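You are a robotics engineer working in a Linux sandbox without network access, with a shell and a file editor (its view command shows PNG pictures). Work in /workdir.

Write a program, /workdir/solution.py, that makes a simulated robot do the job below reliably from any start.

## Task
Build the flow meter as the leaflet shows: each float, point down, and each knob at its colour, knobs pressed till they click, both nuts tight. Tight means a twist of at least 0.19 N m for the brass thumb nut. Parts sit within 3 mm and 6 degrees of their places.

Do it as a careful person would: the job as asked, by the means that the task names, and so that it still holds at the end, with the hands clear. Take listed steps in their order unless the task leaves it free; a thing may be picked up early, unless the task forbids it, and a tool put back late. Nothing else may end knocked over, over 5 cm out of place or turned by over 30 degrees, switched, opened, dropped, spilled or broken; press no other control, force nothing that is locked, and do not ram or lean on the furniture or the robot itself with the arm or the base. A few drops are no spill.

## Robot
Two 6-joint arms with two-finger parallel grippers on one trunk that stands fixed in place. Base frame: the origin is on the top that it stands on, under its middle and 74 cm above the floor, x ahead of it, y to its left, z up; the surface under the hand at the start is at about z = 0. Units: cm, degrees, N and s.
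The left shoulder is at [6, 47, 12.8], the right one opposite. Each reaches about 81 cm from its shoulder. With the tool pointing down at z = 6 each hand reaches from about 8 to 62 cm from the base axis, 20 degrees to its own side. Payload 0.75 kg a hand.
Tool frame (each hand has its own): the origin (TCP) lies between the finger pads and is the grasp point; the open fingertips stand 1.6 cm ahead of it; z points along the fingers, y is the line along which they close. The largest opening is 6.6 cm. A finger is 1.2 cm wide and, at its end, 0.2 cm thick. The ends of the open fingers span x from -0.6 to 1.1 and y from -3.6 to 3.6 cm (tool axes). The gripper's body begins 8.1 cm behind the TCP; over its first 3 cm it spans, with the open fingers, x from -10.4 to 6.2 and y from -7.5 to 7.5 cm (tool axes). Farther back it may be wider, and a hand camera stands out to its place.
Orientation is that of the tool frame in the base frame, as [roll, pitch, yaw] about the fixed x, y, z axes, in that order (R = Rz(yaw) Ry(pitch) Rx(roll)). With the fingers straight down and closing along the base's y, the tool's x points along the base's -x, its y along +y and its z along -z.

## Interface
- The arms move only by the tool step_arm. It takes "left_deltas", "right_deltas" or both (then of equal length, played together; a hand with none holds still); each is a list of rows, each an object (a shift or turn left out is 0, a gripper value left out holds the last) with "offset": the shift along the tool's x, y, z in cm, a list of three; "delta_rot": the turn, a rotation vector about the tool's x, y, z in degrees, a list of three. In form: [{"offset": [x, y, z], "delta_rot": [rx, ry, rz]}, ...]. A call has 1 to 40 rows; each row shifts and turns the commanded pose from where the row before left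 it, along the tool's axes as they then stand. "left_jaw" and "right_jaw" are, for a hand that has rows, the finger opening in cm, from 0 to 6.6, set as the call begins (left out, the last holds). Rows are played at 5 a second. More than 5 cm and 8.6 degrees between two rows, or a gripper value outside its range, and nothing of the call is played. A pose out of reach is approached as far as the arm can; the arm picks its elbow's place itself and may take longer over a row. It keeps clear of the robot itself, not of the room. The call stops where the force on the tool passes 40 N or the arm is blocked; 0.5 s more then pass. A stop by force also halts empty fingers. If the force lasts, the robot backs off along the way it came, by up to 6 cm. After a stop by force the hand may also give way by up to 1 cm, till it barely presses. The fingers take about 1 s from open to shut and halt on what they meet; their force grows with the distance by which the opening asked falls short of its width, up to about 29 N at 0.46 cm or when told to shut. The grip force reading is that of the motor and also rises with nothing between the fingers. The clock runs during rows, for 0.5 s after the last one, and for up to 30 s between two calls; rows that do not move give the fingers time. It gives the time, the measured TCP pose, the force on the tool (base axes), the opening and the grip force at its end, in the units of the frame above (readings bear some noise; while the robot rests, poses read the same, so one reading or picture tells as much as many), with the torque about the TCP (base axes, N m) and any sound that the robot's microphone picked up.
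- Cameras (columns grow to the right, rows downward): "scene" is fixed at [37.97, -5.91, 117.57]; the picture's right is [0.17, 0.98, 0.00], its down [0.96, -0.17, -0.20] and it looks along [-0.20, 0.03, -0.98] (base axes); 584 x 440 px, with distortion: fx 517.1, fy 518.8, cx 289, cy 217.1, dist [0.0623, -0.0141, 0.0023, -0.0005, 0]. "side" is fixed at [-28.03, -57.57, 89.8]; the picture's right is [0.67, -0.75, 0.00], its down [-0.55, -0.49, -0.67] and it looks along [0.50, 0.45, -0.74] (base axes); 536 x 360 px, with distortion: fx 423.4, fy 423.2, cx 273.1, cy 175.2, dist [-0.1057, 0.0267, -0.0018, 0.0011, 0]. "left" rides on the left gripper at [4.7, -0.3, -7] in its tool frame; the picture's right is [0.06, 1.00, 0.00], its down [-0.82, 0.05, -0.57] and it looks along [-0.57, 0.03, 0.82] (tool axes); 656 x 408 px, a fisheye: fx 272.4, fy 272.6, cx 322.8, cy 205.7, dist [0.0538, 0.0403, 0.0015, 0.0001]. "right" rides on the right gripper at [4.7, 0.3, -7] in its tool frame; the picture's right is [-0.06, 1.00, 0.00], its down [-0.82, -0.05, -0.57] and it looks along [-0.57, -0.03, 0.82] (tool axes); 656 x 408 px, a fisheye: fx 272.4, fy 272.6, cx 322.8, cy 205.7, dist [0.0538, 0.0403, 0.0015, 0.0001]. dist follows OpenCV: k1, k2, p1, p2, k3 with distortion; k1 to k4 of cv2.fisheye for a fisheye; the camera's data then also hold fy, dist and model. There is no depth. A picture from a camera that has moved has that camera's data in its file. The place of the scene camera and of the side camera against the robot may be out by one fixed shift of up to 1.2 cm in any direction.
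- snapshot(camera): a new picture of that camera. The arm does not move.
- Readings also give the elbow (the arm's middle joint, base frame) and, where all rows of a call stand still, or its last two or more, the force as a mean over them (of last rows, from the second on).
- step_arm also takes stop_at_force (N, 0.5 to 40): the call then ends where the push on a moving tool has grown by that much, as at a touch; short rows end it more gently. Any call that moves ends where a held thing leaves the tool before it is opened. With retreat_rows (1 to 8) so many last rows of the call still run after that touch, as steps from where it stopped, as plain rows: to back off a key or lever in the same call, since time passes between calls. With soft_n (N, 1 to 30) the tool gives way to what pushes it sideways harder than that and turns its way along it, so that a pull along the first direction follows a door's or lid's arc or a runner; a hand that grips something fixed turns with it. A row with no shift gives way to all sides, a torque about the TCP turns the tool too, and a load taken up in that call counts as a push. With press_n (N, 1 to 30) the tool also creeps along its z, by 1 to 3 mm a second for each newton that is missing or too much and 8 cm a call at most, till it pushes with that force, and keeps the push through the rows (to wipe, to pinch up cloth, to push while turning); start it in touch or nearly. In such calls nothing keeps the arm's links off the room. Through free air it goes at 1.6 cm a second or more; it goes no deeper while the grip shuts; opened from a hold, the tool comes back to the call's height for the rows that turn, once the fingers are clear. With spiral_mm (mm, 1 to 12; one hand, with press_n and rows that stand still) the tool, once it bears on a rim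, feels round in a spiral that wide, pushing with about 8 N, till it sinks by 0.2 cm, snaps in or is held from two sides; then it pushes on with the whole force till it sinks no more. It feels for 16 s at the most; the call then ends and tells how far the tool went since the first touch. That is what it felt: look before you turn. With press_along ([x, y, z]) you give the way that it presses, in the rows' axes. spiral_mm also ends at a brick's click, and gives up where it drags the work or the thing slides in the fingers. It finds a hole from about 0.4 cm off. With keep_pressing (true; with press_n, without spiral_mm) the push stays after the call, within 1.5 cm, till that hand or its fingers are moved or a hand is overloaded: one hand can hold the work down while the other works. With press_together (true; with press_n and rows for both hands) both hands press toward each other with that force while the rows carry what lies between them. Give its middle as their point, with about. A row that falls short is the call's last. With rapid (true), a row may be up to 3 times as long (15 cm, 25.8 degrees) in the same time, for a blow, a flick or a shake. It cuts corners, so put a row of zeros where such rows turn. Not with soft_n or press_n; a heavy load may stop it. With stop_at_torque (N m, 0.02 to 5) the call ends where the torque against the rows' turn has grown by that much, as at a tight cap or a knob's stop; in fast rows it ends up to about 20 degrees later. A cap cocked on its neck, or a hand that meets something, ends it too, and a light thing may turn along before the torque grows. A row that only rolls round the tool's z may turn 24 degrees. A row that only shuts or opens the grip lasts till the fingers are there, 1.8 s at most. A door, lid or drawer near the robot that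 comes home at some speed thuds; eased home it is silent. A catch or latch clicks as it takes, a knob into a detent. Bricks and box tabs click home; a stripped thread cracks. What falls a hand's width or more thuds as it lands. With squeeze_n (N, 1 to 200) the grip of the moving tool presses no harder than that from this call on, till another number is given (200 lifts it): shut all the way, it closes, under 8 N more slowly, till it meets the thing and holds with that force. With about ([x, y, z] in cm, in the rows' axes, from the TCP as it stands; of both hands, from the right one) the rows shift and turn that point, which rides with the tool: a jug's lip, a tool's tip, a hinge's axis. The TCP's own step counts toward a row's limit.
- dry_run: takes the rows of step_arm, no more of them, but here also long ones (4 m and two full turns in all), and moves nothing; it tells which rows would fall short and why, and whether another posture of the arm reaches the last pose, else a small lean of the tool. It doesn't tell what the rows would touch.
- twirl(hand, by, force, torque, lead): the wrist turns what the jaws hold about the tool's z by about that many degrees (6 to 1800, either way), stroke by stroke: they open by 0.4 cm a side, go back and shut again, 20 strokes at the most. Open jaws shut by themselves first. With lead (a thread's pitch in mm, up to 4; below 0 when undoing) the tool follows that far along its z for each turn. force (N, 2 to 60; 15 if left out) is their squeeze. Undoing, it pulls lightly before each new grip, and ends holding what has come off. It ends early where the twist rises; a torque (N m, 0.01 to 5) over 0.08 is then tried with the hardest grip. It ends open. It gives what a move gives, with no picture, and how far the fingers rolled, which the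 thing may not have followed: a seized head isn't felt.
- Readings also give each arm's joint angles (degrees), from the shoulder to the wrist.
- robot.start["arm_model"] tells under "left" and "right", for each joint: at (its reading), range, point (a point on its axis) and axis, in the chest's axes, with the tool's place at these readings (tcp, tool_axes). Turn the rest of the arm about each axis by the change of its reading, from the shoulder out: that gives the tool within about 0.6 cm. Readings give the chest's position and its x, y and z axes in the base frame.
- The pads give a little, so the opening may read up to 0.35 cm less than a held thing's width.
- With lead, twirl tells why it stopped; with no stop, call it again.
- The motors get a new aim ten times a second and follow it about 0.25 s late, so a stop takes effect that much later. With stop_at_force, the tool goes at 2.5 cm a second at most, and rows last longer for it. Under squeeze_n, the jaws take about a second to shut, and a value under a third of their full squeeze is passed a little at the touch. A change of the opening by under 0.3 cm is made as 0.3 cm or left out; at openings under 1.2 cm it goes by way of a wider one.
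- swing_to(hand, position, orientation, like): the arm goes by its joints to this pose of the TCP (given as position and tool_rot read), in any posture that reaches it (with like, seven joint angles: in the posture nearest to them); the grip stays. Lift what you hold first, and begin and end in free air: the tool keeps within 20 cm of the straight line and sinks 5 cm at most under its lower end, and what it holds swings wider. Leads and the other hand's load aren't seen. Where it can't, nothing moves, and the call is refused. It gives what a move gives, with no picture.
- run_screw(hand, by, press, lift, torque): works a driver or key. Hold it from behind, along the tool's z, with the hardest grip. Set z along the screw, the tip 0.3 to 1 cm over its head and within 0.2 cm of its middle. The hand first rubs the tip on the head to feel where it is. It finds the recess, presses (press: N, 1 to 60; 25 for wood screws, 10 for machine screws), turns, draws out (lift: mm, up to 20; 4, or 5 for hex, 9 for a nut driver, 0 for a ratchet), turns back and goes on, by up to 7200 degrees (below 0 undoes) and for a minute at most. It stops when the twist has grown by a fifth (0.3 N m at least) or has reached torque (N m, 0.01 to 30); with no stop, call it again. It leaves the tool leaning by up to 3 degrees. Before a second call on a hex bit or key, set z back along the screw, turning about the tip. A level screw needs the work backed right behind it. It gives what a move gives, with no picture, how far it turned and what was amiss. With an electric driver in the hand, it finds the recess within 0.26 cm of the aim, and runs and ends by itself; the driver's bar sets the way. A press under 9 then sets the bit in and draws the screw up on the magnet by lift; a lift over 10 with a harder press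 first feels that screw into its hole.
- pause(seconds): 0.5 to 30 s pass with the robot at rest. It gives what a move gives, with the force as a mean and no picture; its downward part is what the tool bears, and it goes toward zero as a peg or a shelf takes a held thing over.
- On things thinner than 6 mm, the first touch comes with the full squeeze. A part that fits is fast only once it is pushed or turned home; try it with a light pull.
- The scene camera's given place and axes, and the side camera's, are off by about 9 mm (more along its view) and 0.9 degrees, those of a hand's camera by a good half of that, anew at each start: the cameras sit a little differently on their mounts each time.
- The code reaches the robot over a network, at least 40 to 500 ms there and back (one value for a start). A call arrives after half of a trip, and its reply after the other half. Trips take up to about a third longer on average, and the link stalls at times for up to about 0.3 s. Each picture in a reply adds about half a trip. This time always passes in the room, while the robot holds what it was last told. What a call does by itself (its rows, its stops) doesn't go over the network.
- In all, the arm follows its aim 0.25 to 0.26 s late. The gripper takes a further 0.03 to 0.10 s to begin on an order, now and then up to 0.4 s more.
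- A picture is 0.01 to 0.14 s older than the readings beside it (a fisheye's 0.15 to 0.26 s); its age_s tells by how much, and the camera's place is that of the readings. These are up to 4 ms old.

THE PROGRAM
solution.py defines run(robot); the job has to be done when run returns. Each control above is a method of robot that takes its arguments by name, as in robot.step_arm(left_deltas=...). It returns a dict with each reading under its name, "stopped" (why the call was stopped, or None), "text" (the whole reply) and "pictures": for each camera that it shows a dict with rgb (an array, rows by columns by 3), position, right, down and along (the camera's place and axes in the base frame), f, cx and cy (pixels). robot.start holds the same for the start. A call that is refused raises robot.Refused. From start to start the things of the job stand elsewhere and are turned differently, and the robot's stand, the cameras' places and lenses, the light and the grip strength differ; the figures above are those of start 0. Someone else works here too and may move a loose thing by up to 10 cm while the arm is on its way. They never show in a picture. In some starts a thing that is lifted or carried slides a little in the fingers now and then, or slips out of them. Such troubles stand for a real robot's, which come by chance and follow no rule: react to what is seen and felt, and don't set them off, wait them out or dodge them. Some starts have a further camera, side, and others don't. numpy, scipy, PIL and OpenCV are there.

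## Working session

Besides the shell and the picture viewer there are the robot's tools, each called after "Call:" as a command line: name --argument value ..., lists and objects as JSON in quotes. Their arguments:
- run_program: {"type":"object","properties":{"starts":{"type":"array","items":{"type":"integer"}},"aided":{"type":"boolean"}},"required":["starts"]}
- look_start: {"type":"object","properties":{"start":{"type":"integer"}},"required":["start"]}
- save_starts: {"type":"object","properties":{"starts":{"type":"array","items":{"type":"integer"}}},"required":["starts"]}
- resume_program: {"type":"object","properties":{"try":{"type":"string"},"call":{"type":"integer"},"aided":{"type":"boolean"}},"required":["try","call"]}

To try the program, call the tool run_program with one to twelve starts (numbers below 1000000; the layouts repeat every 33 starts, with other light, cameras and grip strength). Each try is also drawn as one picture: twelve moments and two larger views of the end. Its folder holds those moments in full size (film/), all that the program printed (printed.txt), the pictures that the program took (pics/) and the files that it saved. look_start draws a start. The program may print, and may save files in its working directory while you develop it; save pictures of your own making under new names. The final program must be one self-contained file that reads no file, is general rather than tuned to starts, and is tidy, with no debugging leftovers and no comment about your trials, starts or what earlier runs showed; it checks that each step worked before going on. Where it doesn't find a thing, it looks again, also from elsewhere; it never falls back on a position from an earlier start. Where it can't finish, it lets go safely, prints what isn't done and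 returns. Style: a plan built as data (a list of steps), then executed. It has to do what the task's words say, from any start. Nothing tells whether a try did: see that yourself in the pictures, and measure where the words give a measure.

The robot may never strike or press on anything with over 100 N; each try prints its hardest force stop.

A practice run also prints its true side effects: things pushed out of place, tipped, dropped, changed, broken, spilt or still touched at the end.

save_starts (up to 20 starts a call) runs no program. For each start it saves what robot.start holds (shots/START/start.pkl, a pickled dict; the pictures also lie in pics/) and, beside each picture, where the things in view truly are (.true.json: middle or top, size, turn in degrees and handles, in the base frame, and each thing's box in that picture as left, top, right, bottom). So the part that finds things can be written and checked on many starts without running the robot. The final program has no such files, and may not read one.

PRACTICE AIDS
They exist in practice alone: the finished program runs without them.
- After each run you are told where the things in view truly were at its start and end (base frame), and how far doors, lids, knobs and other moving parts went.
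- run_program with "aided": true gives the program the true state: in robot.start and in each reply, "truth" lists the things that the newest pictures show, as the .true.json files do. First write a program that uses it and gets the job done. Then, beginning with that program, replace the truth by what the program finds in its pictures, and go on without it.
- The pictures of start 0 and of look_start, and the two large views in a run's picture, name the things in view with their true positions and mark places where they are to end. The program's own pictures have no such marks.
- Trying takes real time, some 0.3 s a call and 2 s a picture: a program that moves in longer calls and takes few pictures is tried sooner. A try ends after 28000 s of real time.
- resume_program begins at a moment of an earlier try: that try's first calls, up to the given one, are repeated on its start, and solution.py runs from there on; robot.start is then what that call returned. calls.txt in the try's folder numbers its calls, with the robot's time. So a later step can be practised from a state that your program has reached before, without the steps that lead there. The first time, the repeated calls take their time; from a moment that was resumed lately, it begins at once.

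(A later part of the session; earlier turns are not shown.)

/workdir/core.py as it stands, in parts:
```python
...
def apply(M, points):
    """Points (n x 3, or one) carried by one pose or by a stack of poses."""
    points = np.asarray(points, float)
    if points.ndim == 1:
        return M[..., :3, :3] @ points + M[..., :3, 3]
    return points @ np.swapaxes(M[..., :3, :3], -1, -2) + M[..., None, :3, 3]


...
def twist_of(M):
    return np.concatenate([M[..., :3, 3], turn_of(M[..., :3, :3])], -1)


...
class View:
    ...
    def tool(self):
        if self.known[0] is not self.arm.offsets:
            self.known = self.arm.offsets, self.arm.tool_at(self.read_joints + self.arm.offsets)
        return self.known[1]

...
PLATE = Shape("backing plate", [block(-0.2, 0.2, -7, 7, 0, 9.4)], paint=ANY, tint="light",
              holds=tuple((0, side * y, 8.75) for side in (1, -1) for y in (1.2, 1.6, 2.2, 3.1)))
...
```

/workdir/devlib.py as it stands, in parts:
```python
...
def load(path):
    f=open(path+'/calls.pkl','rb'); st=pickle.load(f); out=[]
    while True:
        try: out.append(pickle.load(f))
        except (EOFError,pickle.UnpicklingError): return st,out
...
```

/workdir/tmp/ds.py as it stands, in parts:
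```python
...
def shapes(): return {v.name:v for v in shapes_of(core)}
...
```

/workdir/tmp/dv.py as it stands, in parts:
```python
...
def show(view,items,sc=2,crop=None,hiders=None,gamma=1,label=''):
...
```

```bash
cd /workdir && cat src/60_bench.py src/65_survey.py src/70_grips.py
```

```text
# ---------------------------------------------------------------- the bench

def furniture(arms):
    """The table, the camera's pole and the arms' eight-sided feet."""
    table = Shape("table", [block(-60, 120, -120, 120, -20, 0)])
    pole = Shape("pole", [post(0, 0, 5.8, 0, 7), post(0, 0, 3.8, 0, 20), post(0, 0, 2.6, 0, 90)])
    plate = Shape("foot plate", [block(-10.2, 10.2, -4.2, 4.2, 0, 1.5), block(-4.2, 4.2, -10.2, 10.2, 0, 1.5)])
    foot = Shape("foot", [post(0, 0, 7, 0, 8), post(0, 0, 6, 0, 17), block(-20, -6, -5.5, 5.5, 0, 8)])
    return [Thing(table, pose()), Thing(pole, pose())] + [
        Thing(shape, flat(*arm.shoulder[:2], 0, yaw)) for arm in arms for shape, yaw in ((plate, 0), (plate, 45), (foot, 0))]


UNEXPLORED = [Thing(Shape("parts", [block(12, 60, -40, 40, 0, 16.5)]), pose()),
              Thing(Shape("leaflet", [block(0, 10, -40, 50, 0, 32)]), pose((37, 0, 0), turn(Y, 28)))]

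# What may stand anywhere on the mat without having been seen there.
CLUTTER = Thing(Shape("clutter", [block(-10, 62, -64, 64, 0, 3)]), pose())


class Bench:
    """The two arms, and what is known of the things round them."""

    def __init__(self, robot):
        self.robot = robot
        self.arms = [Arm(robot, side) for side in ("left", "right")]
        self.fixed = furniture(self.arms)
        self.things = list(UNEXPLORED)
        self.meter = None
        self.chance = np.random.default_rng(0)

    def other(self, arm):
        return self.arms[1 - self.arms.index(arm)]

    def look(self, arm):
        arm.rest()
        return View(self.robot.snapshot(camera=arm.side)["pictures"][arm.side], arm)

    def standing(self, *left_out):
        return [thing for thing in self.things if thing.state not in ("held", "missing") and thing not in left_out]

    def space(self, arm, balls, left_out=(), idle=None, added=()):
        """The arm's room; idle gives the other arm's joint angles, if not those that it has now."""
        other = self.other(arm)
        middles, radii = arm_balls(other, other.joints if idle is None else idle, COARSE_HAND)
        bulk = Thing(Shape("arm", [post(x, y, r, z - r, z + r) for (x, y, z), r in zip(middles, radii)]), pose())
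        return Space(arm, solids_of([*self.fixed, bulk, *self.standing(*left_out), *added]), balls)

    def balls(self, arm):
        """Balls in the tool's frame that fill the hand and what it holds."""
        held = [filling(arm.load.part.shape, arm.load.pose)] if arm.load else []
        return np.vstack([hand_balls(arm.opening), *held])

    def travel(self, arm, goal, jaw=None):
        """Takes the arm, with what it holds, to these joint angles by a free way."""
        balls = self.balls(arm) if jaw is None else np.vstack([self.balls(arm), hand_balls(jaw)])
        arm.follow(self.space(arm, balls, added=[CLUTTER]).route(arm.joints, goal), jaw, eased=True)

    def park(self, arm):
        if np.abs(arm.joints - parked(arm)).max() > 4:
            self.travel(arm, parked(arm), WIDE_OPEN)


def overhead(arm, inward, radius, height, lean=0):
    """Joint angles that hold the tool at a bearing and distance from the shoulder."""
    bearing = -inward * arm.outward
    place = arm.shoulder * [1, 1, 0] + radius * turn(Z, bearing) @ X + height * Z
    return arm.joints_for(pose(place, downward(bearing, lean)))


def parked(arm):
    return overhead(arm, -10, 24, 26)


# ---------------------------------------------------------------- the survey

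# Bearing inward from the shoulder, distance from it, the tool's lean and the wrist's roll.
SURVEY = ((75, 27, 0, 150), (10, 27, 0, 150), (-12, 26, -15, 0), (-8, 36, 0, 0), (25, 35, 0, 0), (28, 26, -15, 0),
          (62, 26, -15, 0), (55, 39, 0, 0), (85, 36, 0, 0), (98, 26, -15, 0))


def sweep(bench, arm, unlike=0.0):
    """Pictures of the arm's side of the table, from the usual postures or from ones that much unlike them."""
    views = []
    for inward, radius, lean, roll in SURVEY + unlike * bench.chance.uniform(-1, 1, (len(SURVEY), 4)) * [8, 2, 5, 15]:
        bench.travel(arm, overhead(arm, inward, radius, 23, lean) + roll * arm.outward * ROLL, WIDE_OPEN)
        views.append(bench.look(arm))
    return views


def postures_round(bench, arm, place, count):
    """Joint angles, as unlike each other as may be, at which the hand's camera looks at a place."""
    yaw, lean, far = grid(np.arange(-150, 151, 15.0), np.arange(-20, 41, 10.0), [23.0, 27.0])
    axes = downward(yaw, lean)
    ahead = arm.mount[:3, 3] + far[:, None] * [-0.21, 0, 0.98]
    options = arm.joints_for(pose(place - (axes @ ahead[..., None])[..., 0], axes))
    options = options[(arm.leeway(options) > 3) & (np.abs(options[:, 3]) < 45)]
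    options = options[bench.space(arm, hand_balls(WIDE_OPEN)).clearance(options) > 2]
    if not len(options):
        return []
    scaled = options * [2, 1, 1, 1, 1, 0.4]
    chosen = [norm(scaled - np.median(scaled, 0), axis=1).argmin()]
    while len(chosen) < count:
        chosen.append(norm(scaled[:, None] - scaled[chosen], axis=-1).min(1).argmax())
    return sorted(options[chosen], key=lambda q: q[5])


def sight_meter(meter, views):
    """Sightings of the meter in those of the views that show it; the best sets its pose."""
    fits = [(fit(METER, Map([view]).meter(), [view], play_of((0.4, 0.4, 1.2), 2.5), tries=1000), view) for view in views]
    fits = [(found, view) for found, view in fits if found.support > 0.65 and found.count > 80]
    if fits:
        best = max((found for found, _ in fits), key=lambda found: found.count).pose
        meter.pose = flat(*best[:2, 3], 0, yaw_of(best))
    return [sighting(view, meter, found) for found, view in fits]


def find_slab(survey, shape, tint):
    """A rack or the bar, or None."""
    fits = [fit(shape, guess, nearest_views(survey.views, guess[:3, 3], 1), play_of((0.6, 0.6, 0.3), (1, 1, 3)), tries=600)
            for guess in survey.slab(shape, tint)]
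    best = max(fits, key=lambda found: found.score)
    return Thing(shape, flat(*best.pose[:2, 3], 0, yaw_of(best.pose))) if best.support > 0.55 else None


def contents(rack):
    return [Thing(shape, rack.pose @ where, "racked") for shape, where in RACKED[rack.shape]]


def explore(bench, attempt):
    """Looks at the whole table, calibrates the arms, and finds the things."""
    for arm in sorted(bench.arms, key=lambda arm: -abs(arm.pose[1, 3])):
        bench.park(arm)
    meter, views, sightings = Thing(METER, None), [], []
    for arm in bench.arms:
        swept = sweep(bench, arm, unlike=attempt > 0)
        arm.seen_mount = mount_from_fingers(arm, swept[2::2])
        sightings += sight_meter(meter, swept[6:])
        if meter.pose is None:
            raise Trouble("the meter's base is not to be seen")
        views += swept
        for q in postures_round(bench, arm, apply(meter.pose, (-1.5, 0, DECK)), 6):
            bench.travel(arm, q)
            views.append(bench.look(arm))
            sightings += sight_meter(meter, views[-1:])
        bench.park(arm)
    calibrate(bench.arms, sightings)

    survey = Map(views)
    leaflet = Thing(LEAFLET, survey.leaflet())
    survey.leave_out([Thing(METER_BLOCKS, meter.pose), leaflet])
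    racks = [find_slab(survey, shape, "light") for shape in RACKED]
    if None in racks:
        raise Trouble("a rack is not to be seen")
    for rack in racks:
        for view in nearest_views(views, rack.middle, 8):
            found = fit(rack.shape, rack.pose, [view], play_of(0.4, 1.5), solids_of([meter, *contents(rack)]), 400)
            if found.support > 0.65 and found.count > 25:
                sightings.append(sighting(view, rack, found))
    calibrate(bench.arms, sightings)

    bench.meter = meter
    missing = [Thing(shape, pose(), "missing") for shape in (BAR, *LOOSE)]
    bench.things = [meter, leaflet, *racks, *contents(racks[0]), *contents(racks[1]), *missing]
    take_stock(bench, survey)


def look_again(bench, attempt, seats):
    """Looks at the whole table anew, for things that have been moved or have fallen."""
    views = []
    for arm in bench.arms:
        bench.park(bench.other(arm))
        views += sweep(bench, arm, unlike=attempt > 1)
    survey = Map(views)
    survey.leave_out([Thing(METER_BLOCKS, bench.meter.pose), *(thing for thing in bench.things if thing.shape is LEAFLET)])
    for rack in (thing for thing in bench.things if thing.shape in RACKED):
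        found = find_slab(survey, rack.shape, "light")
        if found and norm(twist_of(inverse(rack.pose) @ found.pose) / [0.5, 0.5, 0.5, 3, 3, 3]) > 1:
            for part in bench.things:
                if part.state == "racked" and rack_of(bench, part) is rack:
                    part.pose = found.pose @ inverse(rack.pose) @ part.pose
            rack.pose = found.pose
    take_stock(bench, survey, seats)


def take_stock(bench, survey, seats=()):
    """Finds the parts that are not known to be in a rack or in the meter; seats pairs shapes with poses to try."""
    sought = [part for part in bench.things if part.state in ("loose", "missing")]
    for part in sought:
        part.state = "missing"
    survey.leave_out([*bench.fixed[2:], *bench.standing(bench.meter)])
    for bar in (part for part in sought if part.shape is BAR):
        found = find_slab(survey, BAR, "dark")
        if found:
            bar.pose, bar.state = found.pose, "loose"
            survey.leave_out([bar])
    for found, _ in find_parts(survey, [part.shape for part in sought if part.shape is not BAR], bench.standing(), seats):
        part = next(part for part in sought if part.shape is found.shape and part.state == "missing")
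        part.pose, part.state = found.pose, "loose"
    for part in sought:
        log(f"stock {part.shape.name} {part.state} {part.middle} tilt {tilt_of(part.pose):.0f}", part, part.pose)


# ---------------------------------------------------------------- choosing grips

PAD = np.array([0.1, 0, 1.0])  # the point of the tool that takes a part's hold
LIFT = 5.0
EASY = 5.5  # a move that costs less needs no alternative


@dataclass
class Place:
    """Where a part is let go, from how much higher it comes down, and how the hand steps aside as it opens."""
    pose: np.ndarray
    entry: float = 0.0
    aside: tuple = (0, 0, 0)


@dataclass
class Move:
    """One arm's way to carry a part: its pose in the tool's frame, on the table and at the end."""
    part: Thing
    arm: Arm
    grip: np.ndarray
    opening: float
    start: np.ndarray
    place: Place
    cost: float
    is_final: bool = True


def grips_of(shape, cramped):
    """The poses that a part may have in the tool's frame, and what each gives up in safety."""
    leans = np.arange(-120, 121, 7.5) if shape.is_round else np.arange(-50, 51, 2.5)
    lean, across, out, hold = grid(leans, (0, -0.25, 0.3) if cramped else (0,), (0, 0.3) if cramped else (0,),
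                                   range(1 if shape.is_round and not cramped else len(shape.holds)))
    held = pose(np.array(shape.holds)[hold], downward(0 if shape.is_round else 90, lean))
    return pose(PAD + across[:, None] * X + out[:, None] * Z) @ inverse(held), 4 * (np.abs(across) + out) + 2 * hold * shape.is_round


def alike(shape, where):
    """The poses, turned about its z, in which a part looks as it does in this one."""
    if not shape.is_round:
        return where @ pose(R=turn(Z, [0, 180]))
    if tilt_of(where) < 10:
        return where @ pose(R=turn(Z, np.arange(0, 360, 15)))
    return where @ pose(R=turn(Z, np.degrees(np.arctan2(where[2, 1], where[2, 0])) + np.array([0, 180])))


def pick_opening(shape, cramped=False):
    return min(shape.width + (0.9 if cramped else 1.4), WIDE_OPEN)


def release_opening(shape):
    return max(shape.width + 0.7, 1.3)


def hold_costs(bench, arm, part, place, grips, opening, rise):
    """For each grip and each like pose, how awkward it is to come down on a part that stands at a place."""
    tools = pose(place.aside) @ alike(part.shape, place.pose) @ inverse(grips)[:, None]
    costs = np.full(tools.shape[:2], np.inf)
    usable = tools[..., 2, 2] < -0.45
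    q = arm.joints_for(np.array([shifted(tools[usable], height * Z) for height in (0, 1.2, 2.5, (2.5 + rise) / 2, rise)]))
    leeway = arm.leeway(q).min(0)
    space = bench.space(arm, hand_balls(opening), [part], parked(bench.other(arm)), [Thing(part.shape, place.pose)])
    gaps = space.clearance(np.where(leeway[:, None] > 2, q, np.nan)).min(0)
    awkward = (((180 - tilt_of(tools[usable])) / 22)**2 + (q[0, :, 5] / 110)**2 + (q[0, :, 3] / 50)**2
               + np.maximum(8 - leeway, 0) / 3 + np.interp(gaps, (-0.3, 0, 0.1, 0.25, 0.5), (40, 9, 4, 1.2, 0)))
    costs[usable] = np.where(gaps > -0.3, awkward, np.inf)
    return costs


def put_costs(bench, arm, part, place, grips):
    return hold_costs(bench, arm, part, place, grips, release_opening(part.shape), place.entry + 2.5)


def moves_between(bench, part, start, place):
    """The ways in which one arm can take a part from a pose to a place, the best first."""
    starts, ends, moves = alike(part.shape, start), alike(part.shape, place.pose), []
    for cramped, arm in itertools.product((False, True), bench.arms):
        if cramped and any(move.cost < EASY for move in moves):
            break
        (grips, risks), opening = grips_of(part.shape, cramped), pick_opening(part.shape, cramped)
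        picks = hold_costs(bench, arm, part, Place(start), grips, opening, LIFT)
        grips, risks, picks = (values[np.isfinite(picks).any(1)] for values in (grips, risks, picks))
        if len(grips):
            puts = put_costs(bench, arm, part, place, grips)
            costs = 0.5 * picks + (puts.min(1) + risks + cramped)[:, None]
            moves += [Move(part, arm, grips[g], opening, starts[s], replace(place, pose=ends[puts[g].argmin()]), costs[g, s])
                      for g, s in np.argwhere(np.isfinite(costs))]
    return sorted(moves, key=lambda move: move.cost)[:20]


def stops_for(bench, part, lying):
    """Free places on the mat, between the arms, where a part may be set down."""
    x, y, yaw = grid(np.arange(10, 45, 2.0), np.arange(-24, 25, 2.0), (0,) if part.shape.is_round else (0, 45, 90, 135))
    spots = pose(np.column_stack([x, y, 0 * x]), turn(Z, yaw))
    balls = filling(part.shape, part.shape.lying[0] if lying else pose())
    solids = solids_of([*bench.fixed[1:], *bench.standing(part)])
    gaps = (solids.distance(apply(spots, balls[:, :3]), 9.0) - balls[:, 3]).min(1)
    chosen = []
    for k in np.argsort(0.2 * np.abs(y) + 0.05 * x - np.minimum(gaps, 5)):
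        if len(chosen) < 3 and gaps[k] > 1.2 and all(norm((spot - spots[k])[:3, 3]) > 7 for spot in chosen):
            chosen.append(spots[k])
    if not lying:
        return [Place(spot) for spot in chosen]
    toward = [[np.degrees(np.arctan2(*(arm.shoulder - spot[:3, 3])[1::-1])) for arm in bench.arms] for spot in chosen]
    return [Place(spot @ flat(0, 0, 0, yaw) @ part.shape.lying[0]) for spot, yaws in zip(chosen, toward) for yaw in yaws]


def relays(bench, part, place):
    """Moves to a stop on the mat, from which the other hand or another grip does better."""
    moves = []
    for lying in (False, True):
        if lying and (moves or not part.shape.is_round or tilt_of(part.pose) < 10):
            break
        for stop in stops_for(bench, part, lying):
            onward = min([move.cost for move in moves_between(bench, part, stop.pose, place)] + [20 if lying else np.inf])
            if np.isfinite(onward):
                moves += [replace(move, cost=move.cost + onward + 2, is_final=False)
                          for move in moves_between(bench, part, part.pose, stop)[:7]]
    return moves


def choose_move(bench, parts, place, whim):
    """The best move for any of these parts; the greater the whim, the likelier another one."""
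    moves = [move for part in parts for move in moves_between(bench, part, part.pose, place)]
    if all(move.cost > EASY for move in moves):
        moves += [move for part in parts if part.state == "loose" for move in relays(bench, part, place)]
    for move in sorted(moves, key=lambda move: move.cost + whim * bench.chance.random())[:30]:
        tool = move.start @ inverse(move.grip)
        bench.park(bench.other(move.arm))
        if move.arm.can_reach(move.arm.joints_for(np.array([shifted(tool, LIFT * Z), tool]))):
            return move
    raise Trouble(f"no hand can take the {parts[0].shape.name} to its place")
```

```bash
cd /workdir && cat tmp/ds7.py; cat build.py; cat devlib.py; cat tmp/ds.py; cat tmp/ed.py
```

```text
from ds import *
D=pickle.load(open('tmp/hand.pkl','rb')); N=shapes()
if len(sys.argv)>2: exec(sys.argv[2])
def fits(shape,grip0,view,hiders):
    down=unit(-view.tool[2,:3]*[1,0,1]); frame=pose(PAD,np.array([np.cross(Y,down),Y,down]).T)
    def slid(by,along,swing,tries):
        grip=shifted(grip0,by*down)
        return fit(shape,view.tool@grip,[view],play_of((.08,.02,along),(.3,swing,.3),inverse(grip)@frame),hiders,tries)
    near=slid(0,.06,1.5,300); far=max((slid(by,.25,3,600) for by in (-.5,0,.5,1,1.5)),key=lambda f:f.score)
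    d=lambda f,g: twist_of(inverse(frame)@inverse(view.tool)@f.pose@inverse(g)@frame)[[0,2,4]]
    return near,far,d,down
for key in sys.argv[1].split(','):
    rows=[]
    for d in D:
        if key in d['name'] and d['call']-d['grip_call']<14:
            v=d['view']; sh=N[d['name']]; h=solids_of([Thing(N[n],w) for n,w in d['things']])
            near,far,df,down=fits(sh,d['grip'],v,h)
            r=[near.score,far.score-near.score,*df(near,d['grip']),*df(far,d['grip'])]
            for s in (.4,1.0):
                n2,f2,_,_=fits(sh,shifted(d['grip'],-s*down),v,h); r+=[f2.score-n2.score,*df(f2,d['grip'])[:2]]
            rows.append(r)
            if r[1]>.05 or abs(r[6])>.3 or abs(r[10])>.25 or abs(r[13])>.25: print('  ',d['run'][1:],d['call'],np.array(r))
    rows=np.array(rows); print(key,len(rows)); print(np.percentile(rows,[5,50,95],axis=0))
import glob,sys,re
src=''.join(open(f).read() for f in sorted(glob.glob('/workdir/src/*.py')))
open('/workdir/core.py','w').write(src)
if 'dev' in sys.argv: open('/workdir/solution.py','w').write(src+'\n\n'+open('/workdir/tmp/tail.py').read())
if 'final' in sys.argv:
    src=re.sub(r'\n\ndef log\(.*\n.*\n','',src)
    src=re.sub(r'\n\ndef report\(.*\n(    .*\n)+','',src)
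    src=re.sub(r' *for .*:\n *log\(.*\n(?! {8,})','',src)
    src=re.sub(r'(?m)^ *(log|report)\(.*\n','',src)
    compile(src,'solution.py','exec'); open('/workdir/solution.py','w').write(src)
"""dev only: records all robot calls so that a run can be looked into afterwards"""
import pickle, traceback, sys, time, numpy as np
class Recorder:
    def __init__(s,robot):
        s._r=robot; s.start=robot.start; s.Refused=robot.Refused; s.n=0; s._f=open('calls.pkl','wb'); pickle.dump(robot.start,s._f); s.last=robot.start; s.base=0; s.truth=robot.start.get('truth')
    def __getattr__(s,name):
        def call(**kw):
            s.n+=1
            try: r=getattr(s._r,name)(**kw)
            except s.Refused as e: pickle.dump((name,kw,str(e)),s._f); s._f.flush(); raise
            pickle.dump((name,kw,r),s._f); s._f.flush(); s.last=r if 'time_s' in r else s.last; s.truth=r.get('truth'); return r
        return call
    def __reduce__(s): return (type(None),())
def load(path):
    f=open(path+'/calls.pkl','rb'); st=pickle.load(f); out=[]
    while True:
        try: out.append(pickle.load(f))
        except (EOFError,pickle.UnpicklingError): return st,out
class Replay:
    class Refused(Exception): pass
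    class End(BaseException): pass
    def __init__(s,path,stop=None): s.start,s.calls=load(path); s.n=0; s.stop=stop or len(s.calls); s.last=s.start
    def __getattr__(s,name):
        def call(**kw):
            if s.n>=s.stop: raise s.End()
            nm,k,r=s.calls[s.n]; s.n+=1
            if nm!=name: raise s.End(f'diverged at {s.n}: {name} for {nm}')
            if isinstance(r,str): raise s.Refused(r)
            s.last=r; return r
        return call
    def __reduce__(s): return (type(None),())
def guarded(f,*a):
    try: return f(*a)
    except Exception:
        t=traceback.format_exc(); open('error.txt','w').write(t); print('CRASH',' | '.join(l.strip() for l in t.splitlines()[-7:] if not set(l.strip())<=set('^~ ')))
def save_state(bench,extra=None):
    import core
    r=bench.robot; n=r.n+getattr(r,'base',0); t=r.last['time_s']
    names={id(v):v.name for v in shapes_of(core)}
    class P(pickle.Pickler):
        def persistent_id(s,o): return names.get(id(o))
    with open('state_%.1f.pkl'%t,'wb') as f: P(f).dump((bench,extra,n))
    print('[state call %d t %.0f]'%(n,t))
def shapes_of(core):
    L=[v for v in vars(core).values() if isinstance(v,core.Shape)]
    return L+list(core.KNOBS.values())+list(core.FLOATS.values())
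def read_state(path,robot=None):
    import core
    names={v.name:v for v in shapes_of(core)}
    class U(pickle.Unpickler):
        def persistent_load(s,k): return names[k]
    bench,extra,n=U(open(path,'rb')).load(); bench.robot=robot
    for a in bench.arms: a.robot=robot
    if robot is not None: robot.base=n
    return bench,extra
def resume_state(robot):
    import glob,os,re
    t=robot.start['time_s']
    if t<1: return None
    k=re.search(r'start(\d+)',os.getcwd()).group(1); best=None
    for f in sorted(glob.glob('/workdir/runs/*_start%s/state_*.pkl'%k)):
        if abs(float(f.split('state_')[1][:-4])-t)<1.5:
            b,e=read_state(f,robot); d=max(np.abs(np.array(robot.start[a.side+'_position'])-a.reading[:3,3]).max() for a in b.arms)
            if best is None or d<=best[0]: best=(d,f)
    print('resumed',best); b,e=read_state(best[1],robot)
    for a in b.arms: a.read(robot.start)
    return b,e

def dev_run(G,robot):
    """runs the program of globals G with a recorder, a log file with the truth beside estimates, and saved states"""
    import types,os,re,glob
    rec=Recorder(robot); f=open('log.txt','w'); B=[]; t0=time.time(); ns=types.SimpleNamespace(**G)
    def log(text,part=None,where=None):
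        if part is not None and B and B[0].meter is not None:
            m=B[0].meter.pose[:3,3]; off=m-np.array([round((m[0]-2)/5)*5+2,round(m[1]/5)*5,0]); c=G['apply'](where,part.shape.middle)-off*[1,1,0]
            w=part.shape.name.split(); T=[t for t in rec.truth or [] if all(x in t['name'] for x in w) and 'holder' not in t['name']]
            if T:
                t=min(T,key=lambda t:np.linalg.norm(c-t['centre'])); text+=' | err %s tilt %.0f/%s'%(np.round(c-t['centre'],2),G['tilt_of'](where),t.get('tilt'))
        f.write('%4d %5.0f %s\n'%(rec.n+rec.base,rec.last['time_s'],text)); f.flush()
    G['log']=log
    names={v.name:v for v in shapes_of(ns)}; ids={id(v):k for k,v in names.items()}
    class P(pickle.Pickler):
        def persistent_id(s,o): return ids.get(id(o))
        def reducer_override(s,o):
            if isinstance(o,type) and G.get(o.__name__) is o: return (_cls,(o.__name__,))
            return NotImplemented
    class U(pickle.Unpickler):
        def persistent_load(s,k): return names[k]
    _G.update(G)
    def carry_out(bench,step):
        k=[i for i,s in enumerate(G['PLAN']) if s is step][0]
        with open('state_%.1f.pkl'%rec.last['time_s'],'wb') as g: P(g).dump((bench,k,rec.n+rec.base))
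        log('STEP %d real %.0f'%(k,time.time()-t0)); G['_carry_out'](bench,step)
    G['carry_out']=carry_out
    init=G['Bench'].__init__
    def init2(s,r): init(s,r); B.append(s)
    G['Bench'].__init__=init2
    def go():
        if robot.start['time_s']<1: return G['_run'](rec)
        k=re.search(r'start(\d+)',os.getcwd()).group(1); best=None
        for p in sorted(glob.glob('/workdir/runs/*_start%s/state_*.pkl'%k)):
            if abs(float(p.split('state_')[1][:-4])-robot.start['time_s'])<4:
                try: b,e,n=U(open(p,'rb')).load()
                except Exception: continue
                d=max(np.abs(np.array(robot.start[a.side+'_position'])-a.reading[:3,3]).max() for a in b.arms)
                if best is None or d<=best[0]: best=(d,p,b,e,n)
        d,p,b,e,rec.base=best; print('resumed',round(d,2),p[-30:]); b.robot=rec; B.append(b)
        for a in b.arms: a.robot=rec; a.read(robot.start)
        if 'dev_main' in G: return G['dev_main'](b,e)
        for step in G['PLAN'][e:G.get('LAST',99)]: carry_out(b,step)
        G["withdraw"](b)
    guarded(go); log('END real %.0f'%(time.time()-t0))
_G={}
def _cls(name): return _G[name]
def load_state(path):
    import core; _G.update(vars(core)); names={v.name:v for v in shapes_of(core)}
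    class U(pickle.Unpickler):
        def persistent_load(s,k): return names[k]
    return U(open(path,'rb')).load()
# data set of in-hand pictures: (run, call, shape name, view, nominal load pose, true slide, hiders' things)
from dv import *
import glob
def states(run): return sorted(glob.glob('runs/%s/state_*.pkl'%run),key=lambda p:float(p.split('state_')[1][:-4]))
SH={'knob':KNOBS,'float':FLOATS,'stopper':STOPPER,'sleeve':SLEEVE,'tube':TUBE,'plate':PLATE,'bar':BAR}
def build(run):
    st,calls=load('runs/'+run); S=[load_state(f) for f in states(run)]; out=[]
    bench=S[0][0]; arms={a.side:a for a in bench.arms}
    m=bench.meter.pose[:3,3]; off=(m-np.array([round((m[0]-2)/5)*5+2,round(m[1]/5)*5,0]))*[1,1,0]
    last=None; hold={}
    for i,(n,kw,r) in enumerate(calls):
        if isinstance(r,str) or i+1<S[0][2]: continue
        b,k,_=[s for s in S if s[2]<=i][-1] if i>=S[0][2] else S[0]
        if n=='snapshot':
            a=arms[kw['camera']]; last=View(r['pictures'][a.side],a)
            if a.side in hold:
                sh,g,i0,things=hold[a.side]; out.append(dict(run=run,call=i+1,grip_call=i0,name=sh.name,view=last,grip=g,things=things))
        elif 'left_position' in r:
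            for a in arms.values():
                a.read(r)
                if kw.get(a.side+'_jaw')==0 and a.opening>.12 and len(kw[a.side+'_deltas'])==1 and calls[i-1][0]=='snapshot':
                    sh=PLAN[k].shape; C=[t for t in b.things if t.shape is sh and t.state in('loose','racked')]
                    if not C: continue
                    t=min(C,key=lambda t:norm((t.middle-a.pose[:3,3])[:2]))
                    if norm((t.middle-a.pose[:3,3])[:2])>3.5 or tilt_of(t.pose)>10: continue
                    if t.state=='racked': w=locate(b,last,t,.2,0)
                    else: w=fit(sh,t.pose,[last],resting_play(sh,t.pose,.25,3),None,600).pose
                    hold[a.side]=(sh,centred(sh,inverse(a.pose)@w),i+1,[(x.shape.name,x.pose) for x in b.standing(t)])
                elif kw.get(a.side+'_jaw',0)>0: hold.pop(a.side,None)
    return out
def shapes(): return {v.name:v for v in shapes_of(core)}
if __name__=='__main__':
    core.log=lambda *a: None
    D=[]
    for run in sys.argv[2:]:
        d=build(run); D+=d; print(run,len(d))
    for d in D: d['view'].arm.robot=None; d['view'].arm.reply=None; d['view'].arm.load=None
    pickle.dump(D,open(sys.argv[1],'wb'))
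def sub(p,*pairs):
    s=open('/workdir/src/'+p).read()
    for a,b in zip(pairs[::2],pairs[1::2]):
        assert a in s,(p,a); s=s.replace(a,b)
    open('/workdir/src/'+p,'w').write(s)
def cut(p,a,b,new):
    s=open('/workdir/src/'+p).read(); i=s.index(a); j=s.index(b,i) if b else len(s); open('/workdir/src/'+p,'w').write(s[:i]+new+s[j:])
```

View /workdir/runs/022_start3/film.png

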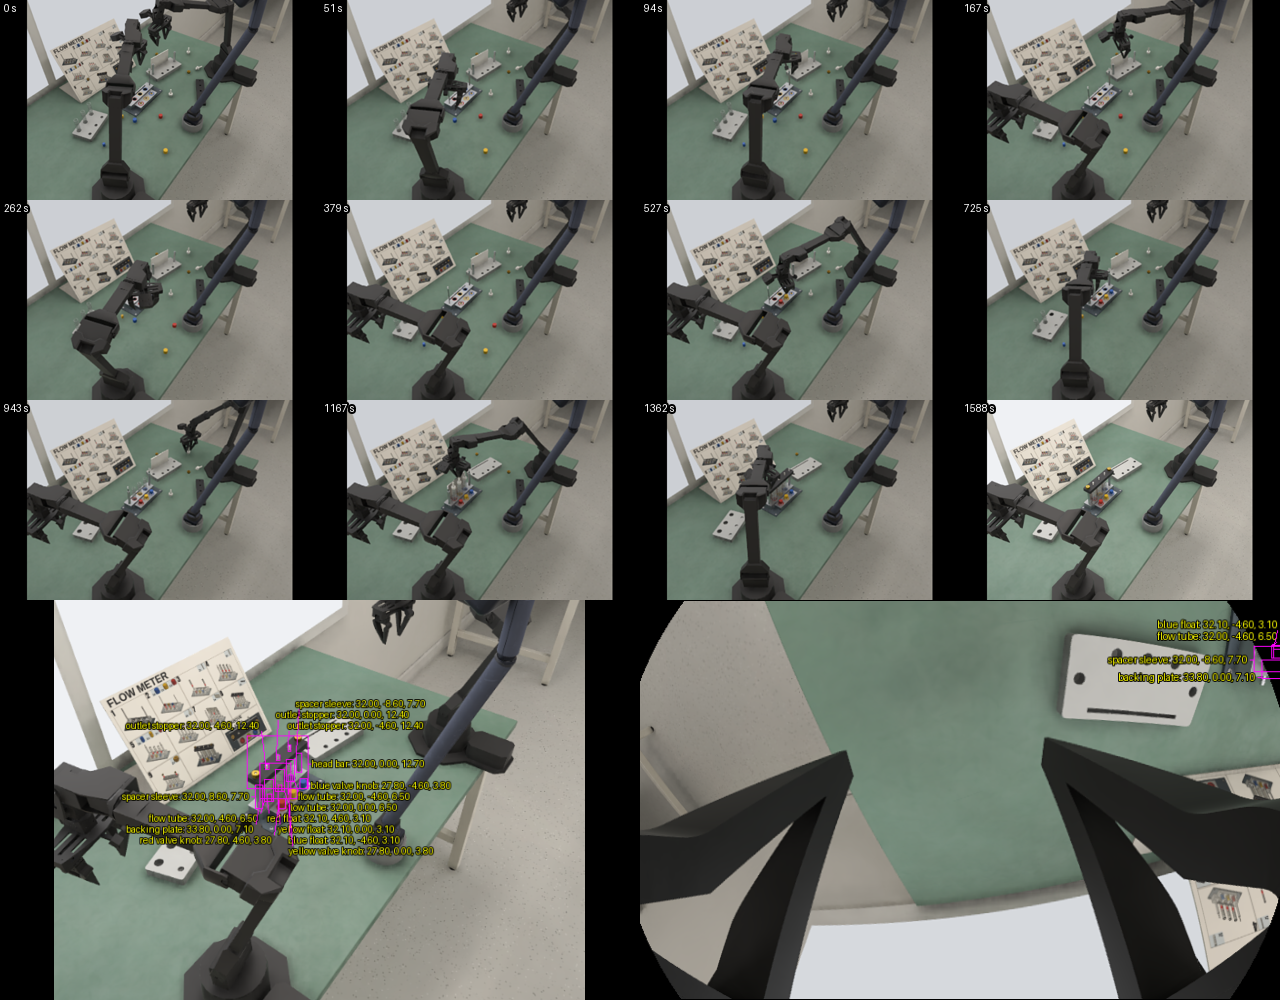

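```bash
cd /workdir && tail -75 runs/022_start3/log.txt | cut -c1-220; cat runs/022_start3/printed.txt | tail -30 | cut -c1-600; ls runs/022_start3 | head -40
```

```text
 769  1203   head bar 0.63/67 [ 0.02 -0.1   0.05  0.18 -0.01  0.03] | err [-0.15  0.18  0.12] tilt 0/0
 770  1205   grip off [ 0.13 -0.05  0.14  0.19 -0.23 -0.  ] width 4.37 force 33.2
 773  1208   load 0.62/65 [-0.1   0.04  0.02  0.02  0.11 -0.08] w 4.37 | err [-0.12  0.25  0.13] tilt 1/1
 773  1208   load 0.62/65 [-0.1   0.04  0.02 -0.07  0.1  -0.08] w 4.37 | err [-0.12  0.25  0.13] tilt 1/1
 776  1215   load 0.62/65 [-0.    0.   -0.    0.    0.1   0.02] w 4.37 | err [0.08 0.1  0.  ] tilt 1/1
 776  1215   load 0.62/65 [-0.    0.    0.    0.    0.08  0.01] w 4.37 | err [ 0.08  0.1  -0.  ] tilt 1/1
 776  1215   meter 0.00/0 [-31.98   0.07  -0.03   0.     0.     0.1 ]
 779  1218   load 0.62/65 [ 0.   -0.    0.   -0.   -0.02 -0.03] w 4.37 | err [0.04 0.06 0.11] tilt 0/0
 779  1218   load 0.62/65 [ 0.   -0.    0.01  0.02 -0.04 -0.03] w 4.37 | err [0.04 0.06 0.11] tilt 0/0
 779  1218   meter 0.97/16 [ 0.04 -0.   -0.01  0.02  0.    0.07]
 788  1228   settled [-0.03  0.04  3.5   0.04  0.12] F [6.0, 9.3, 1.6] 4.37 
 789  1230   plunged [-0.    0.07  2.19 -0.16  0.09] F [6.9, 12.0, 0.6] 4.37 
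 791  1232   push 5 [-0.04  0.09  0.08  0.63 -0.33] F [0.8, 2.1, 5.7] 4.37 
 792  1233   push 12 [-0.04  0.1   0.06  0.94 -0.44] F [-1.4, -2.7, 10.8] 4.37 
 793  1234   push 16 [-0.05  0.11  0.06  1.24 -0.64] F [-2.1, -1.3, 14.7] 4.37 
 794  1236   release [-0.05  0.09  0.08  1.24 -0.64] F [-1.5, -2.7, -4.8] 4.37 
 798  1240   seat 0.67/63 [-0.01  0.06  0.05 -0.21  0.01  0.06] | err [0.03 0.06 0.07] tilt 0/0
 798  1240 STEP 16 real 1259
 799  1240 nut right cost 3.4 final True lean 22 23 at [ 21.53 -33.87   0.78] opening 3.3
 802  1247   nut 0.83/71 [ 0.06 -0.05 -0.04  0.01  0.01  0.  ]
 806  1252   nut 0.78/72 [ 0.04 -0.02 -0.02  0.01 -0.03  0.  ]
 807  1253   grip off [ 0.08 -0.09 -0.03 -0.13  0.08  0.08] width 1.89 force 33.2
 810  1256   load 0.78/69 [-0.06  0.02  0.08  0.    0.01 -0.01] w 1.89
 810  1256   load 0.79/69 [-0.08  0.02  0.11  0.   -0.06 -0.01] w 1.89
 813  1263   load 0.73/64 [ 0.02 -0.   -0.02  0.05  0.34 -0.02] w 1.86
 813  1263   load 0.74/64 [ 0.01 -0.   -0.01  0.05  0.39 -0.02] w 1.86
 813  1263   meter 0.00/0 [-31.98   0.07  -0.03   0.     0.     0.1 ]
 816  1266   load 0.78/68 [-0.    0.    0.    0.01 -0.26 -0.01] w 1.86
 816  1266   load 0.78/68 [-0.    0.    0.    0.01 -0.33 -0.01] w 1.86
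 816  1266   meter 0.00/0 [-31.98   0.07  -0.03   0.     0.     0.1 ]
 819  1269   settled [-0.01 -0.04  1.27 -0.25  0.05] F [3.6, 5.2, 0.7] 1.86 
 820  1270   plunged [ 0.15 -0.05  0.36  0.   -0.56] F [5.0, 10.6, 2.4] 1.86 
 820  1270   release [ 0.15 -0.05  0.36  0.   -0.56] F [5.0, 10.6, 2.4] 1.86 
 824  1274   seat 0.77/70 [0.13 0.1  0.59 0.   0.17 0.  ]
 828  1290   nut 0.82/70 [-0.02  0.04  0.54]
 834  1301   stroke 139 [0.08] [0. 0. 0.] [-0.01 -0.04  0.56]
 839  1311   stroke 140 [0.08, 0.04] [0. 0. 0.] [-0.    0.15  0.38]
 845  1323   stroke 140 [0.08, 0.04, 0.07] [0. 0. 0.] [-0.1   0.01  0.68]
 850  1333   stroke 140 [0.08, 0.04, 0.07, 0.06] [0. 0. 0.] [-0.05 -0.04  0.71]
 854  1342   stroke 140 [0.08, 0.04, 0.07, 0.06, 0.05] [0. 0. 0.] [-0.06  0.04  0.6 ]
 867  1358   stroke 140 [0.08, 0.04, 0.07, 0.06, 0.05] [ 0.    0.    0.    0.02 -0.03 -0.03 -0.02  0.01 -0.01 -0.02  0.  ] [-0.03  0.07  0.66]
 879  1372   stroke 140 [0.08, 0.04, 0.07, 0.06, 0.05] [-0.03 -0.02  0.01 -0.01 -0.02  0.   -0.01 -0.04 -0.02 -0.01 -0.06 -0.01 -0.05 -0.02] [-0.07  0.02  0.55]
 899  1392   stroke 120 [0.08, 0.04, 0.07, 0.06, 0.05] [-0.03 -0.04  0.01  0.1   0.12  0.2   0.21  0.24  0.24  0.2   0.16  0.01  0.16  0.16] [0.22 0.28 0.62]
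 910  1405   stroke -115 [0.08, 0.04, 0.07, 0.06, 0.05] [0.2  0.21 0.24 0.24 0.2  0.16 0.01 0.16 0.16 0.1  0.1  0.1  0.2  0.26] [0.   0.24 0.74]
 913  1407   nut 0.83/71 [0.02 0.02 0.  ]
 913  1407 STEP 17 real 1451
 915  1414 nut right cost 1.2 final True lean 1 0 at [ 47.67 -37.94   0.61] opening 3.3
 918  1419   nut 0.79/67 [ 0.09 -0.01 -0.04  0.01  0.02  0.  ]
 922  1423   nut 0.74/63 [ 0.01 -0.02 -0.02 -0.02 -0.02 -0.  ]
 923  1424   grip off [ 0.22  0.04  0.15  0.07 -0.46 -0.23] width 1.86 force 32.9
 926  1427   load 0.71/58 [-0.05  0.02  0.06  0.02 -0.59 -0.02] w 1.86
 926  1427   load 0.74/60 [-0.08  0.02  0.12 -0.04 -1.61 -0.01] w 1.86
 929  1433   load 0.66/54 [ 0.02  0.   -0.03  0.   -0.34 -0.  ] w 1.86
 929  1433   load 0.67/54 [ 0.01  0.   -0.   -0.01 -0.92 -0.  ] w 1.86
 929  1433   meter 0.82/80 [-0.04  0.   -0.    0.02 -0.02  0.01]
 932  1436   load 0.67/54 [-0.01  0.    0.   -0.01  0.17 -0.  ] w 1.86
 932  1436   load 0.67/54 [-0.01  0.    0.   -0.01  0.31 -0.  ] w 1.86
 932  1436   meter 0.84/73 [ 0.01  0.01 -0.01  0.02 -0.01  0.03]
 938  1443   settled [-0.04  0.06  1.29  0.12  0.09] F [0.5, 0.5, 1.2] 1.86 
 939  1444   plunged [ 0.08  0.03  0.35  0.13 -0.21] F [0.1, 0.9, 2.2] 1.86 
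 939  1444   release [ 0.08  0.03  0.35  0.13 -0.21] F [0.1, 0.9, 2.2] 1.86 
 943  1447   seat 0.77/66 [ 0.03  0.05  0.62  0.43 -0.21 -0.  ]
 946  1455   nut 0.73/62 [-0.01 -0.08  0.56]
 950  1463   stroke 140 [0.07] [0. 0. 0.] [ 0.06 -0.05  0.61]
 956  1474   stroke 140 [0.07, 0.08] [0. 0. 0.] [-0.05 -0.01  0.67]
 961  1484   stroke 140 [0.07, 0.08, 0.08] [0. 0. 0.] [-0.03 -0.11  0.56]
 968  1497   stroke 140 [0.07, 0.08, 0.08, 0.09] [0. 0. 0.] [ 0.01 -0.06  0.7 ]
 972  1506   stroke 140 [0.07, 0.08, 0.08, 0.09, 0.07] [0. 0. 0.] [-0.08 -0.21  0.59]
 985  1521   stroke 140 [0.07, 0.08, 0.08, 0.09, 0.07] [ 0.    0.    0.   -0.01  0.04 -0.02 -0.02  0.01 -0.   -0.02 -0.01] [-0.02 -0.07  0.69]
 996  1534   stroke 140 [0.07, 0.08, 0.08, 0.09, 0.07] [-0.02 -0.02  0.01 -0.   -0.02 -0.01  0.04 -0.01 -0.    0.02  0.03 -0.03 -0.    0.04] [ 0.05 -0.11  0.53]
1016  1554   stroke 120 [0.07, 0.08, 0.08, 0.09, 0.07] [-0.01  0.01 -0.01  0.1   0.06  0.09  0.15  0.2   0.2   0.24  0.22  0.18  0.16  0.19] [-0.33  0.24  0.69]
1030  1568   stroke -90 [0.07, 0.08, 0.08, 0.09, 0.07] [0.22 0.18 0.16 0.19 0.28 0.24 0.15 0.12 0.04 0.16 0.29 0.24 0.16 0.18] [-0.36  0.04  0.71]
1035  1573   stroke -135 [0.07, 0.08, 0.08, 0.09, 0.07] [0.18 0.16 0.19 0.28 0.24 0.15 0.12 0.04 0.16 0.29 0.24 0.16 0.18 0.28] [-0.2  -0.08  0.72]
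1038  1575   nut 0.74/63 [ 0.07 -0.05  0.13]
1042  1588 END real 1629
red knob: the red knob is not where it was
stopper: the right arm stopped: out of reach
calls.pkl
calls.txt
film
film.png
log.txt
pics
printed.txt
solution.py
state_1015.2.pkl
state_1131.0.pkl
state_1191.7.pkl
state_1239.7.pkl
state_1407.3.pkl
state_226.7.pkl
state_441.4.pkl
state_534.0.pkl
state_586.5.pkl
state_645.2.pkl
state_681.7.pkl
state_731.5.pkl
state_779.0.pkl
state_819.4.pkl
state_854.6.pkl
state_889.4.pkl
state_928.4.pkl
state_975.9.pkl
```

```bash
cd /workdir && cat tmp/dv.py; cat tmp/tail.py; cat > tmp/pl1.py <<'E'
from ds import *
D=pickle.load(open('tmp/hand.pkl','rb')); N=shapes()
P=[d for d in D if 'plate' in d['name']]
ims=[]
for d in P:
    print(d['run'],d['call'],d['grip_call'],d['view'].arm.side,twist_of(d['grip']).round(2), apply(d['grip'],[(0,7,9.4),(0,-7,9.4)]).round(1).tolist())
E
cd tmp 2>/dev/null; cd /workdir; PYTHONPATH=$PYTHONPATH:/workdir python3 tmp/pl1.py
```

```text
import sys,pickle,time; sys.path.insert(0,'/workdir'); sys.path.insert(0,'/workdir/tmp')
from core import *
import core; View.known=(None,None)
from devlib import *
from plot import *
np.set_printoptions(precision=2,suppress=True,linewidth=220)
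class St:
    def __init__(s,st): s.start=st
def views_of(path):
    st,calls=load(path); A={h:Arm(St(st),h) for h in('left','right')}; V=[]
    for i,(n,kw,r) in enumerate(calls):
        if isinstance(r,str): continue
        if n=='snapshot':
            c=kw['camera']; v=View(r['pictures'][c],A.get(c)); v.call=i+1; v.truth=r.get('truth'); V.append(v)
        elif 'left_position' in r:
            for a in A.values(): a.read(r)
    return st,A,V
def show(view,items,sc=2,crop=None,hiders=None,gamma=1,label=''):
    im=cv2.resize(np.uint8(255*(view.rgb[:,:,::-1]/255)**gamma),None,fx=sc,fy=sc,interpolation=cv2.INTER_CUBIC); allu=[]
    for (sh,wh),col in zip(items,[(255,0,255),(0,255,255),(255,255,0)]*20):
        e=visible_edges(sh,wh,view,hiders); uv=view.project(apply(wh,e[:,:3])); allu+=list(uv)
        for u in uv: cv2.circle(im,tuple(np.round(((u+.5)*sc-.5)*8).astype(int)),7,col,-1,cv2.LINE_AA,3)
    if crop:
        c=np.mean(allu,0) if allu else np.array(view.rgb.shape[1::-1])/2
        im=cv2.getRectSubPix(im,(int(crop[0]*sc),int(crop[1]*sc)),tuple(np.round(c*sc).tolist()))
    cv2.putText(im,label,(3,14),0,.5,(0,255,255)); return im
TRUTH={s:list(t.values()) if isinstance(t,dict) else t for s,t in pickle.load(open('/workdir/tmp/allt.pkl','rb')).items()}
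def shape_fit(model,p,obs,sp,rounds=4,reaches=(4,2.5,1.6,1.6,1.6,1.6,1.6,1.6),own=True,verbose=True):
    """obs: list of groups [prior pose, spread, pose, [(view, world->cam matrix)...]]; model(p,view)->Shape"""
    p=np.array(p,float); p0=p.copy(); n=len(p)
    for rd in range(rounds):
        H=np.diag(1/np.square(sp)); g=H@(p0-p); keep=[]; rs=[]; ws=[]
        for o in obs:
            JJ=[];rr=[];ww=[]
            for v,C in o[3]:
                tc=C@o[2]; eye=inverse(tc)[:3,3]
                def ed(q):
                    s=model(q,v); return s.edges if s.profile is None else np.vstack([s.edges,s.silhouette(eye)])
                E=ed(p); vis=model(p,v).outline(eye); m=(np.abs(E[:,None,:3]-vis[None,:,:3]).sum(-1)<1e-9).any(1)
                P=apply(tc,E[:,:3]); m&=v.within(v.pixels(P))&(P[:,2]>0)
                if own: m&=~v.behind_fingers(P,0.08)
                if len(o)>4 and o[4] is not None: m&=~hidden(o[4],apply(o[2],E[:,:3]),inverse(C)[:3,3],0.05)
                if m.sum()<5: continue
                e=E[m]; uv,nm=edge_pixels(e,tc,v); off,stg=find_edges(v,uv,nm,e[:,9:],reaches[rd])
                sl=1e3*((v.pixels(apply(tc,e[:,None,:3]+1e-3*np.eye(3)))-uv[:,None])*nm[:,None]).sum(-1)
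                Jp=[]
                for i in range(n):
                    E2=ed(p+1e-5*np.eye(n)[i]); Jp.append(((E2[m,:3]-e[:,:3])*sl).sum(1)/1e-5 if len(E2)==len(E) else np.zeros(len(e)))
                JJ.append(np.c_[sl,np.radians(np.cross(e[:,:3],sl)),np.array(Jp).T]); rr.append(off); ww.append(stg/(1+(off/(.5*reaches[rd]))**2)**2)
            if not JJ: continue
            J=np.vstack(JJ); r=np.concatenate(rr); w=np.concatenate(ww); rs.append(r); ws.append(w); N=J.T@(J*w[:,None]); b=J.T@(w*r)
            Pr=np.diag(1/np.square(np.maximum(o[1],1e-4))); A=N[:6,:6]+Pr; bb=b[:6]-Pr@twist_of(inverse(o[0])@o[2]); B=N[:6,6:]
            H=H+N[6:,6:]-B.T@np.linalg.solve(A,B); g=g+b[6:]-B.T@np.linalg.solve(A,bb); keep.append((o,A,B,bb))
        d=np.linalg.solve(H,g); p=p+d
        for o,A,B,bb in keep: o[2]=o[2]@twist(np.linalg.solve(A,bb-B@d))
        r=np.concatenate(rs); w=np.concatenate(ws)
    if verbose: print('rms',np.sqrt((w*r*r).sum()/w.sum()).round(3),'support',w.mean().round(2),'\np ',p.round(3).tolist(),'\nsd',(.3*np.sqrt(np.diag(np.linalg.inv(H)))).round(3).tolist())
    return p
def old_views(path):
    st,log=pickle.load(open(path+'/log.pkl','rb')); A={h:Arm(St(st),h) for h in('left','right')}; V=[]
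    for l in log:
        if l[0]=='pic': A[l[1]].read(l[3]); V.append(View(l[2],A[l[1]]))
    return st,A,V
import sys, time; sys.path.insert(0,'/workdir')
import devlib
np.set_printoptions(precision=2,suppress=True,linewidth=200)
_run,_carry_out=run,carry_out
def run(robot):
    devlib.dev_run(globals(),robot)
022_start3 729 726 right [  -2.16    0.      9.57 -126.84  126.84   -0.97] [[-9.0, 0.0, 0.1], [5.0, 0.0, 0.3]]
022_start3 732 726 right [  -2.16    0.      9.57 -126.84  126.84   -0.97] [[-9.0, 0.0, 0.1], [5.0, 0.0, 0.3]]
022_start3 735 726 right [  -2.16    0.      9.57 -126.84  126.84   -0.97] [[-9.0, 0.0, 0.1], [5.0, 0.0, 0.3]]
022_start3 749 726 right [  -2.16    0.      9.57 -126.84  126.84   -0.97] [[-9.0, 0.0, 0.1], [5.0, 0.0, 0.3]]
022_start10 590 587 left [   3.48    0.      9.75 -112.04 -112.04   27.24] [[5.4, -0.0, -1.8], [-7.1, -0.0, 4.6]]
022_start23 754 751 right [   2.31    0.      9.67 -127.26  127.26   -0.04] [[-4.7, 0.0, 0.3], [9.3, 0.0, 0.3]]
022_start23 757 751 right [   2.31    0.      9.67 -127.26  127.26   -0.04] [[-4.7, 0.0, 0.3], [9.3, 0.0, 0.3]]
022_start23 760 751 right [   2.31    0.      9.67 -127.26  127.26   -0.04] [[-4.7, 0.0, 0.3], [9.3, 0.0, 0.3]]
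021_start5 583 579 right [   0.4     0.      9.88  120.79 -120.79  -13.01] [[-8.4, -0.0, 2.2], [5.2, -0.0, -0.8]]
021_start5 586 579 right [   0.4     0.      9.88  120.79 -120.79  -13.01] [[-8.4, -0.0, 2.2], [5.2, -0.0, -0.8]]
021_start8 659 655 right [  -2.05    0.      9.64 -127.25  127.25   -0.07] [[-9.0, 0.0, 0.2], [5.0, 0.0, 0.2]]
021_start8 662 655 right [  -2.05    0.      9.64 -127.25  127.25   -0.07] [[-9.0, 0.0, 0.2], [5.0, 0.0, 0.2]]
```

```bash
cd /workdir && cat > tmp/pl1.py <<'E'
from ds import *
D=pickle.load(open('tmp/hand.pkl','rb')); N=shapes()
P=[d for d in D if 'plate' in d['name']]
ims=[]
for d in P:
    im=show(d['view'],[(PLATE,d['view'].tool@d['grip'])],sc=1,label='%s %d'%(d['run'],d['call']))
    ims.append(im[:,220:440])
cv2.imwrite('tmp/o.png',np.vstack([np.hstack(ims[:6]),np.hstack(ims[6:])]))
E
python3 tmp/pl1.py
```

```text
(no output)
```

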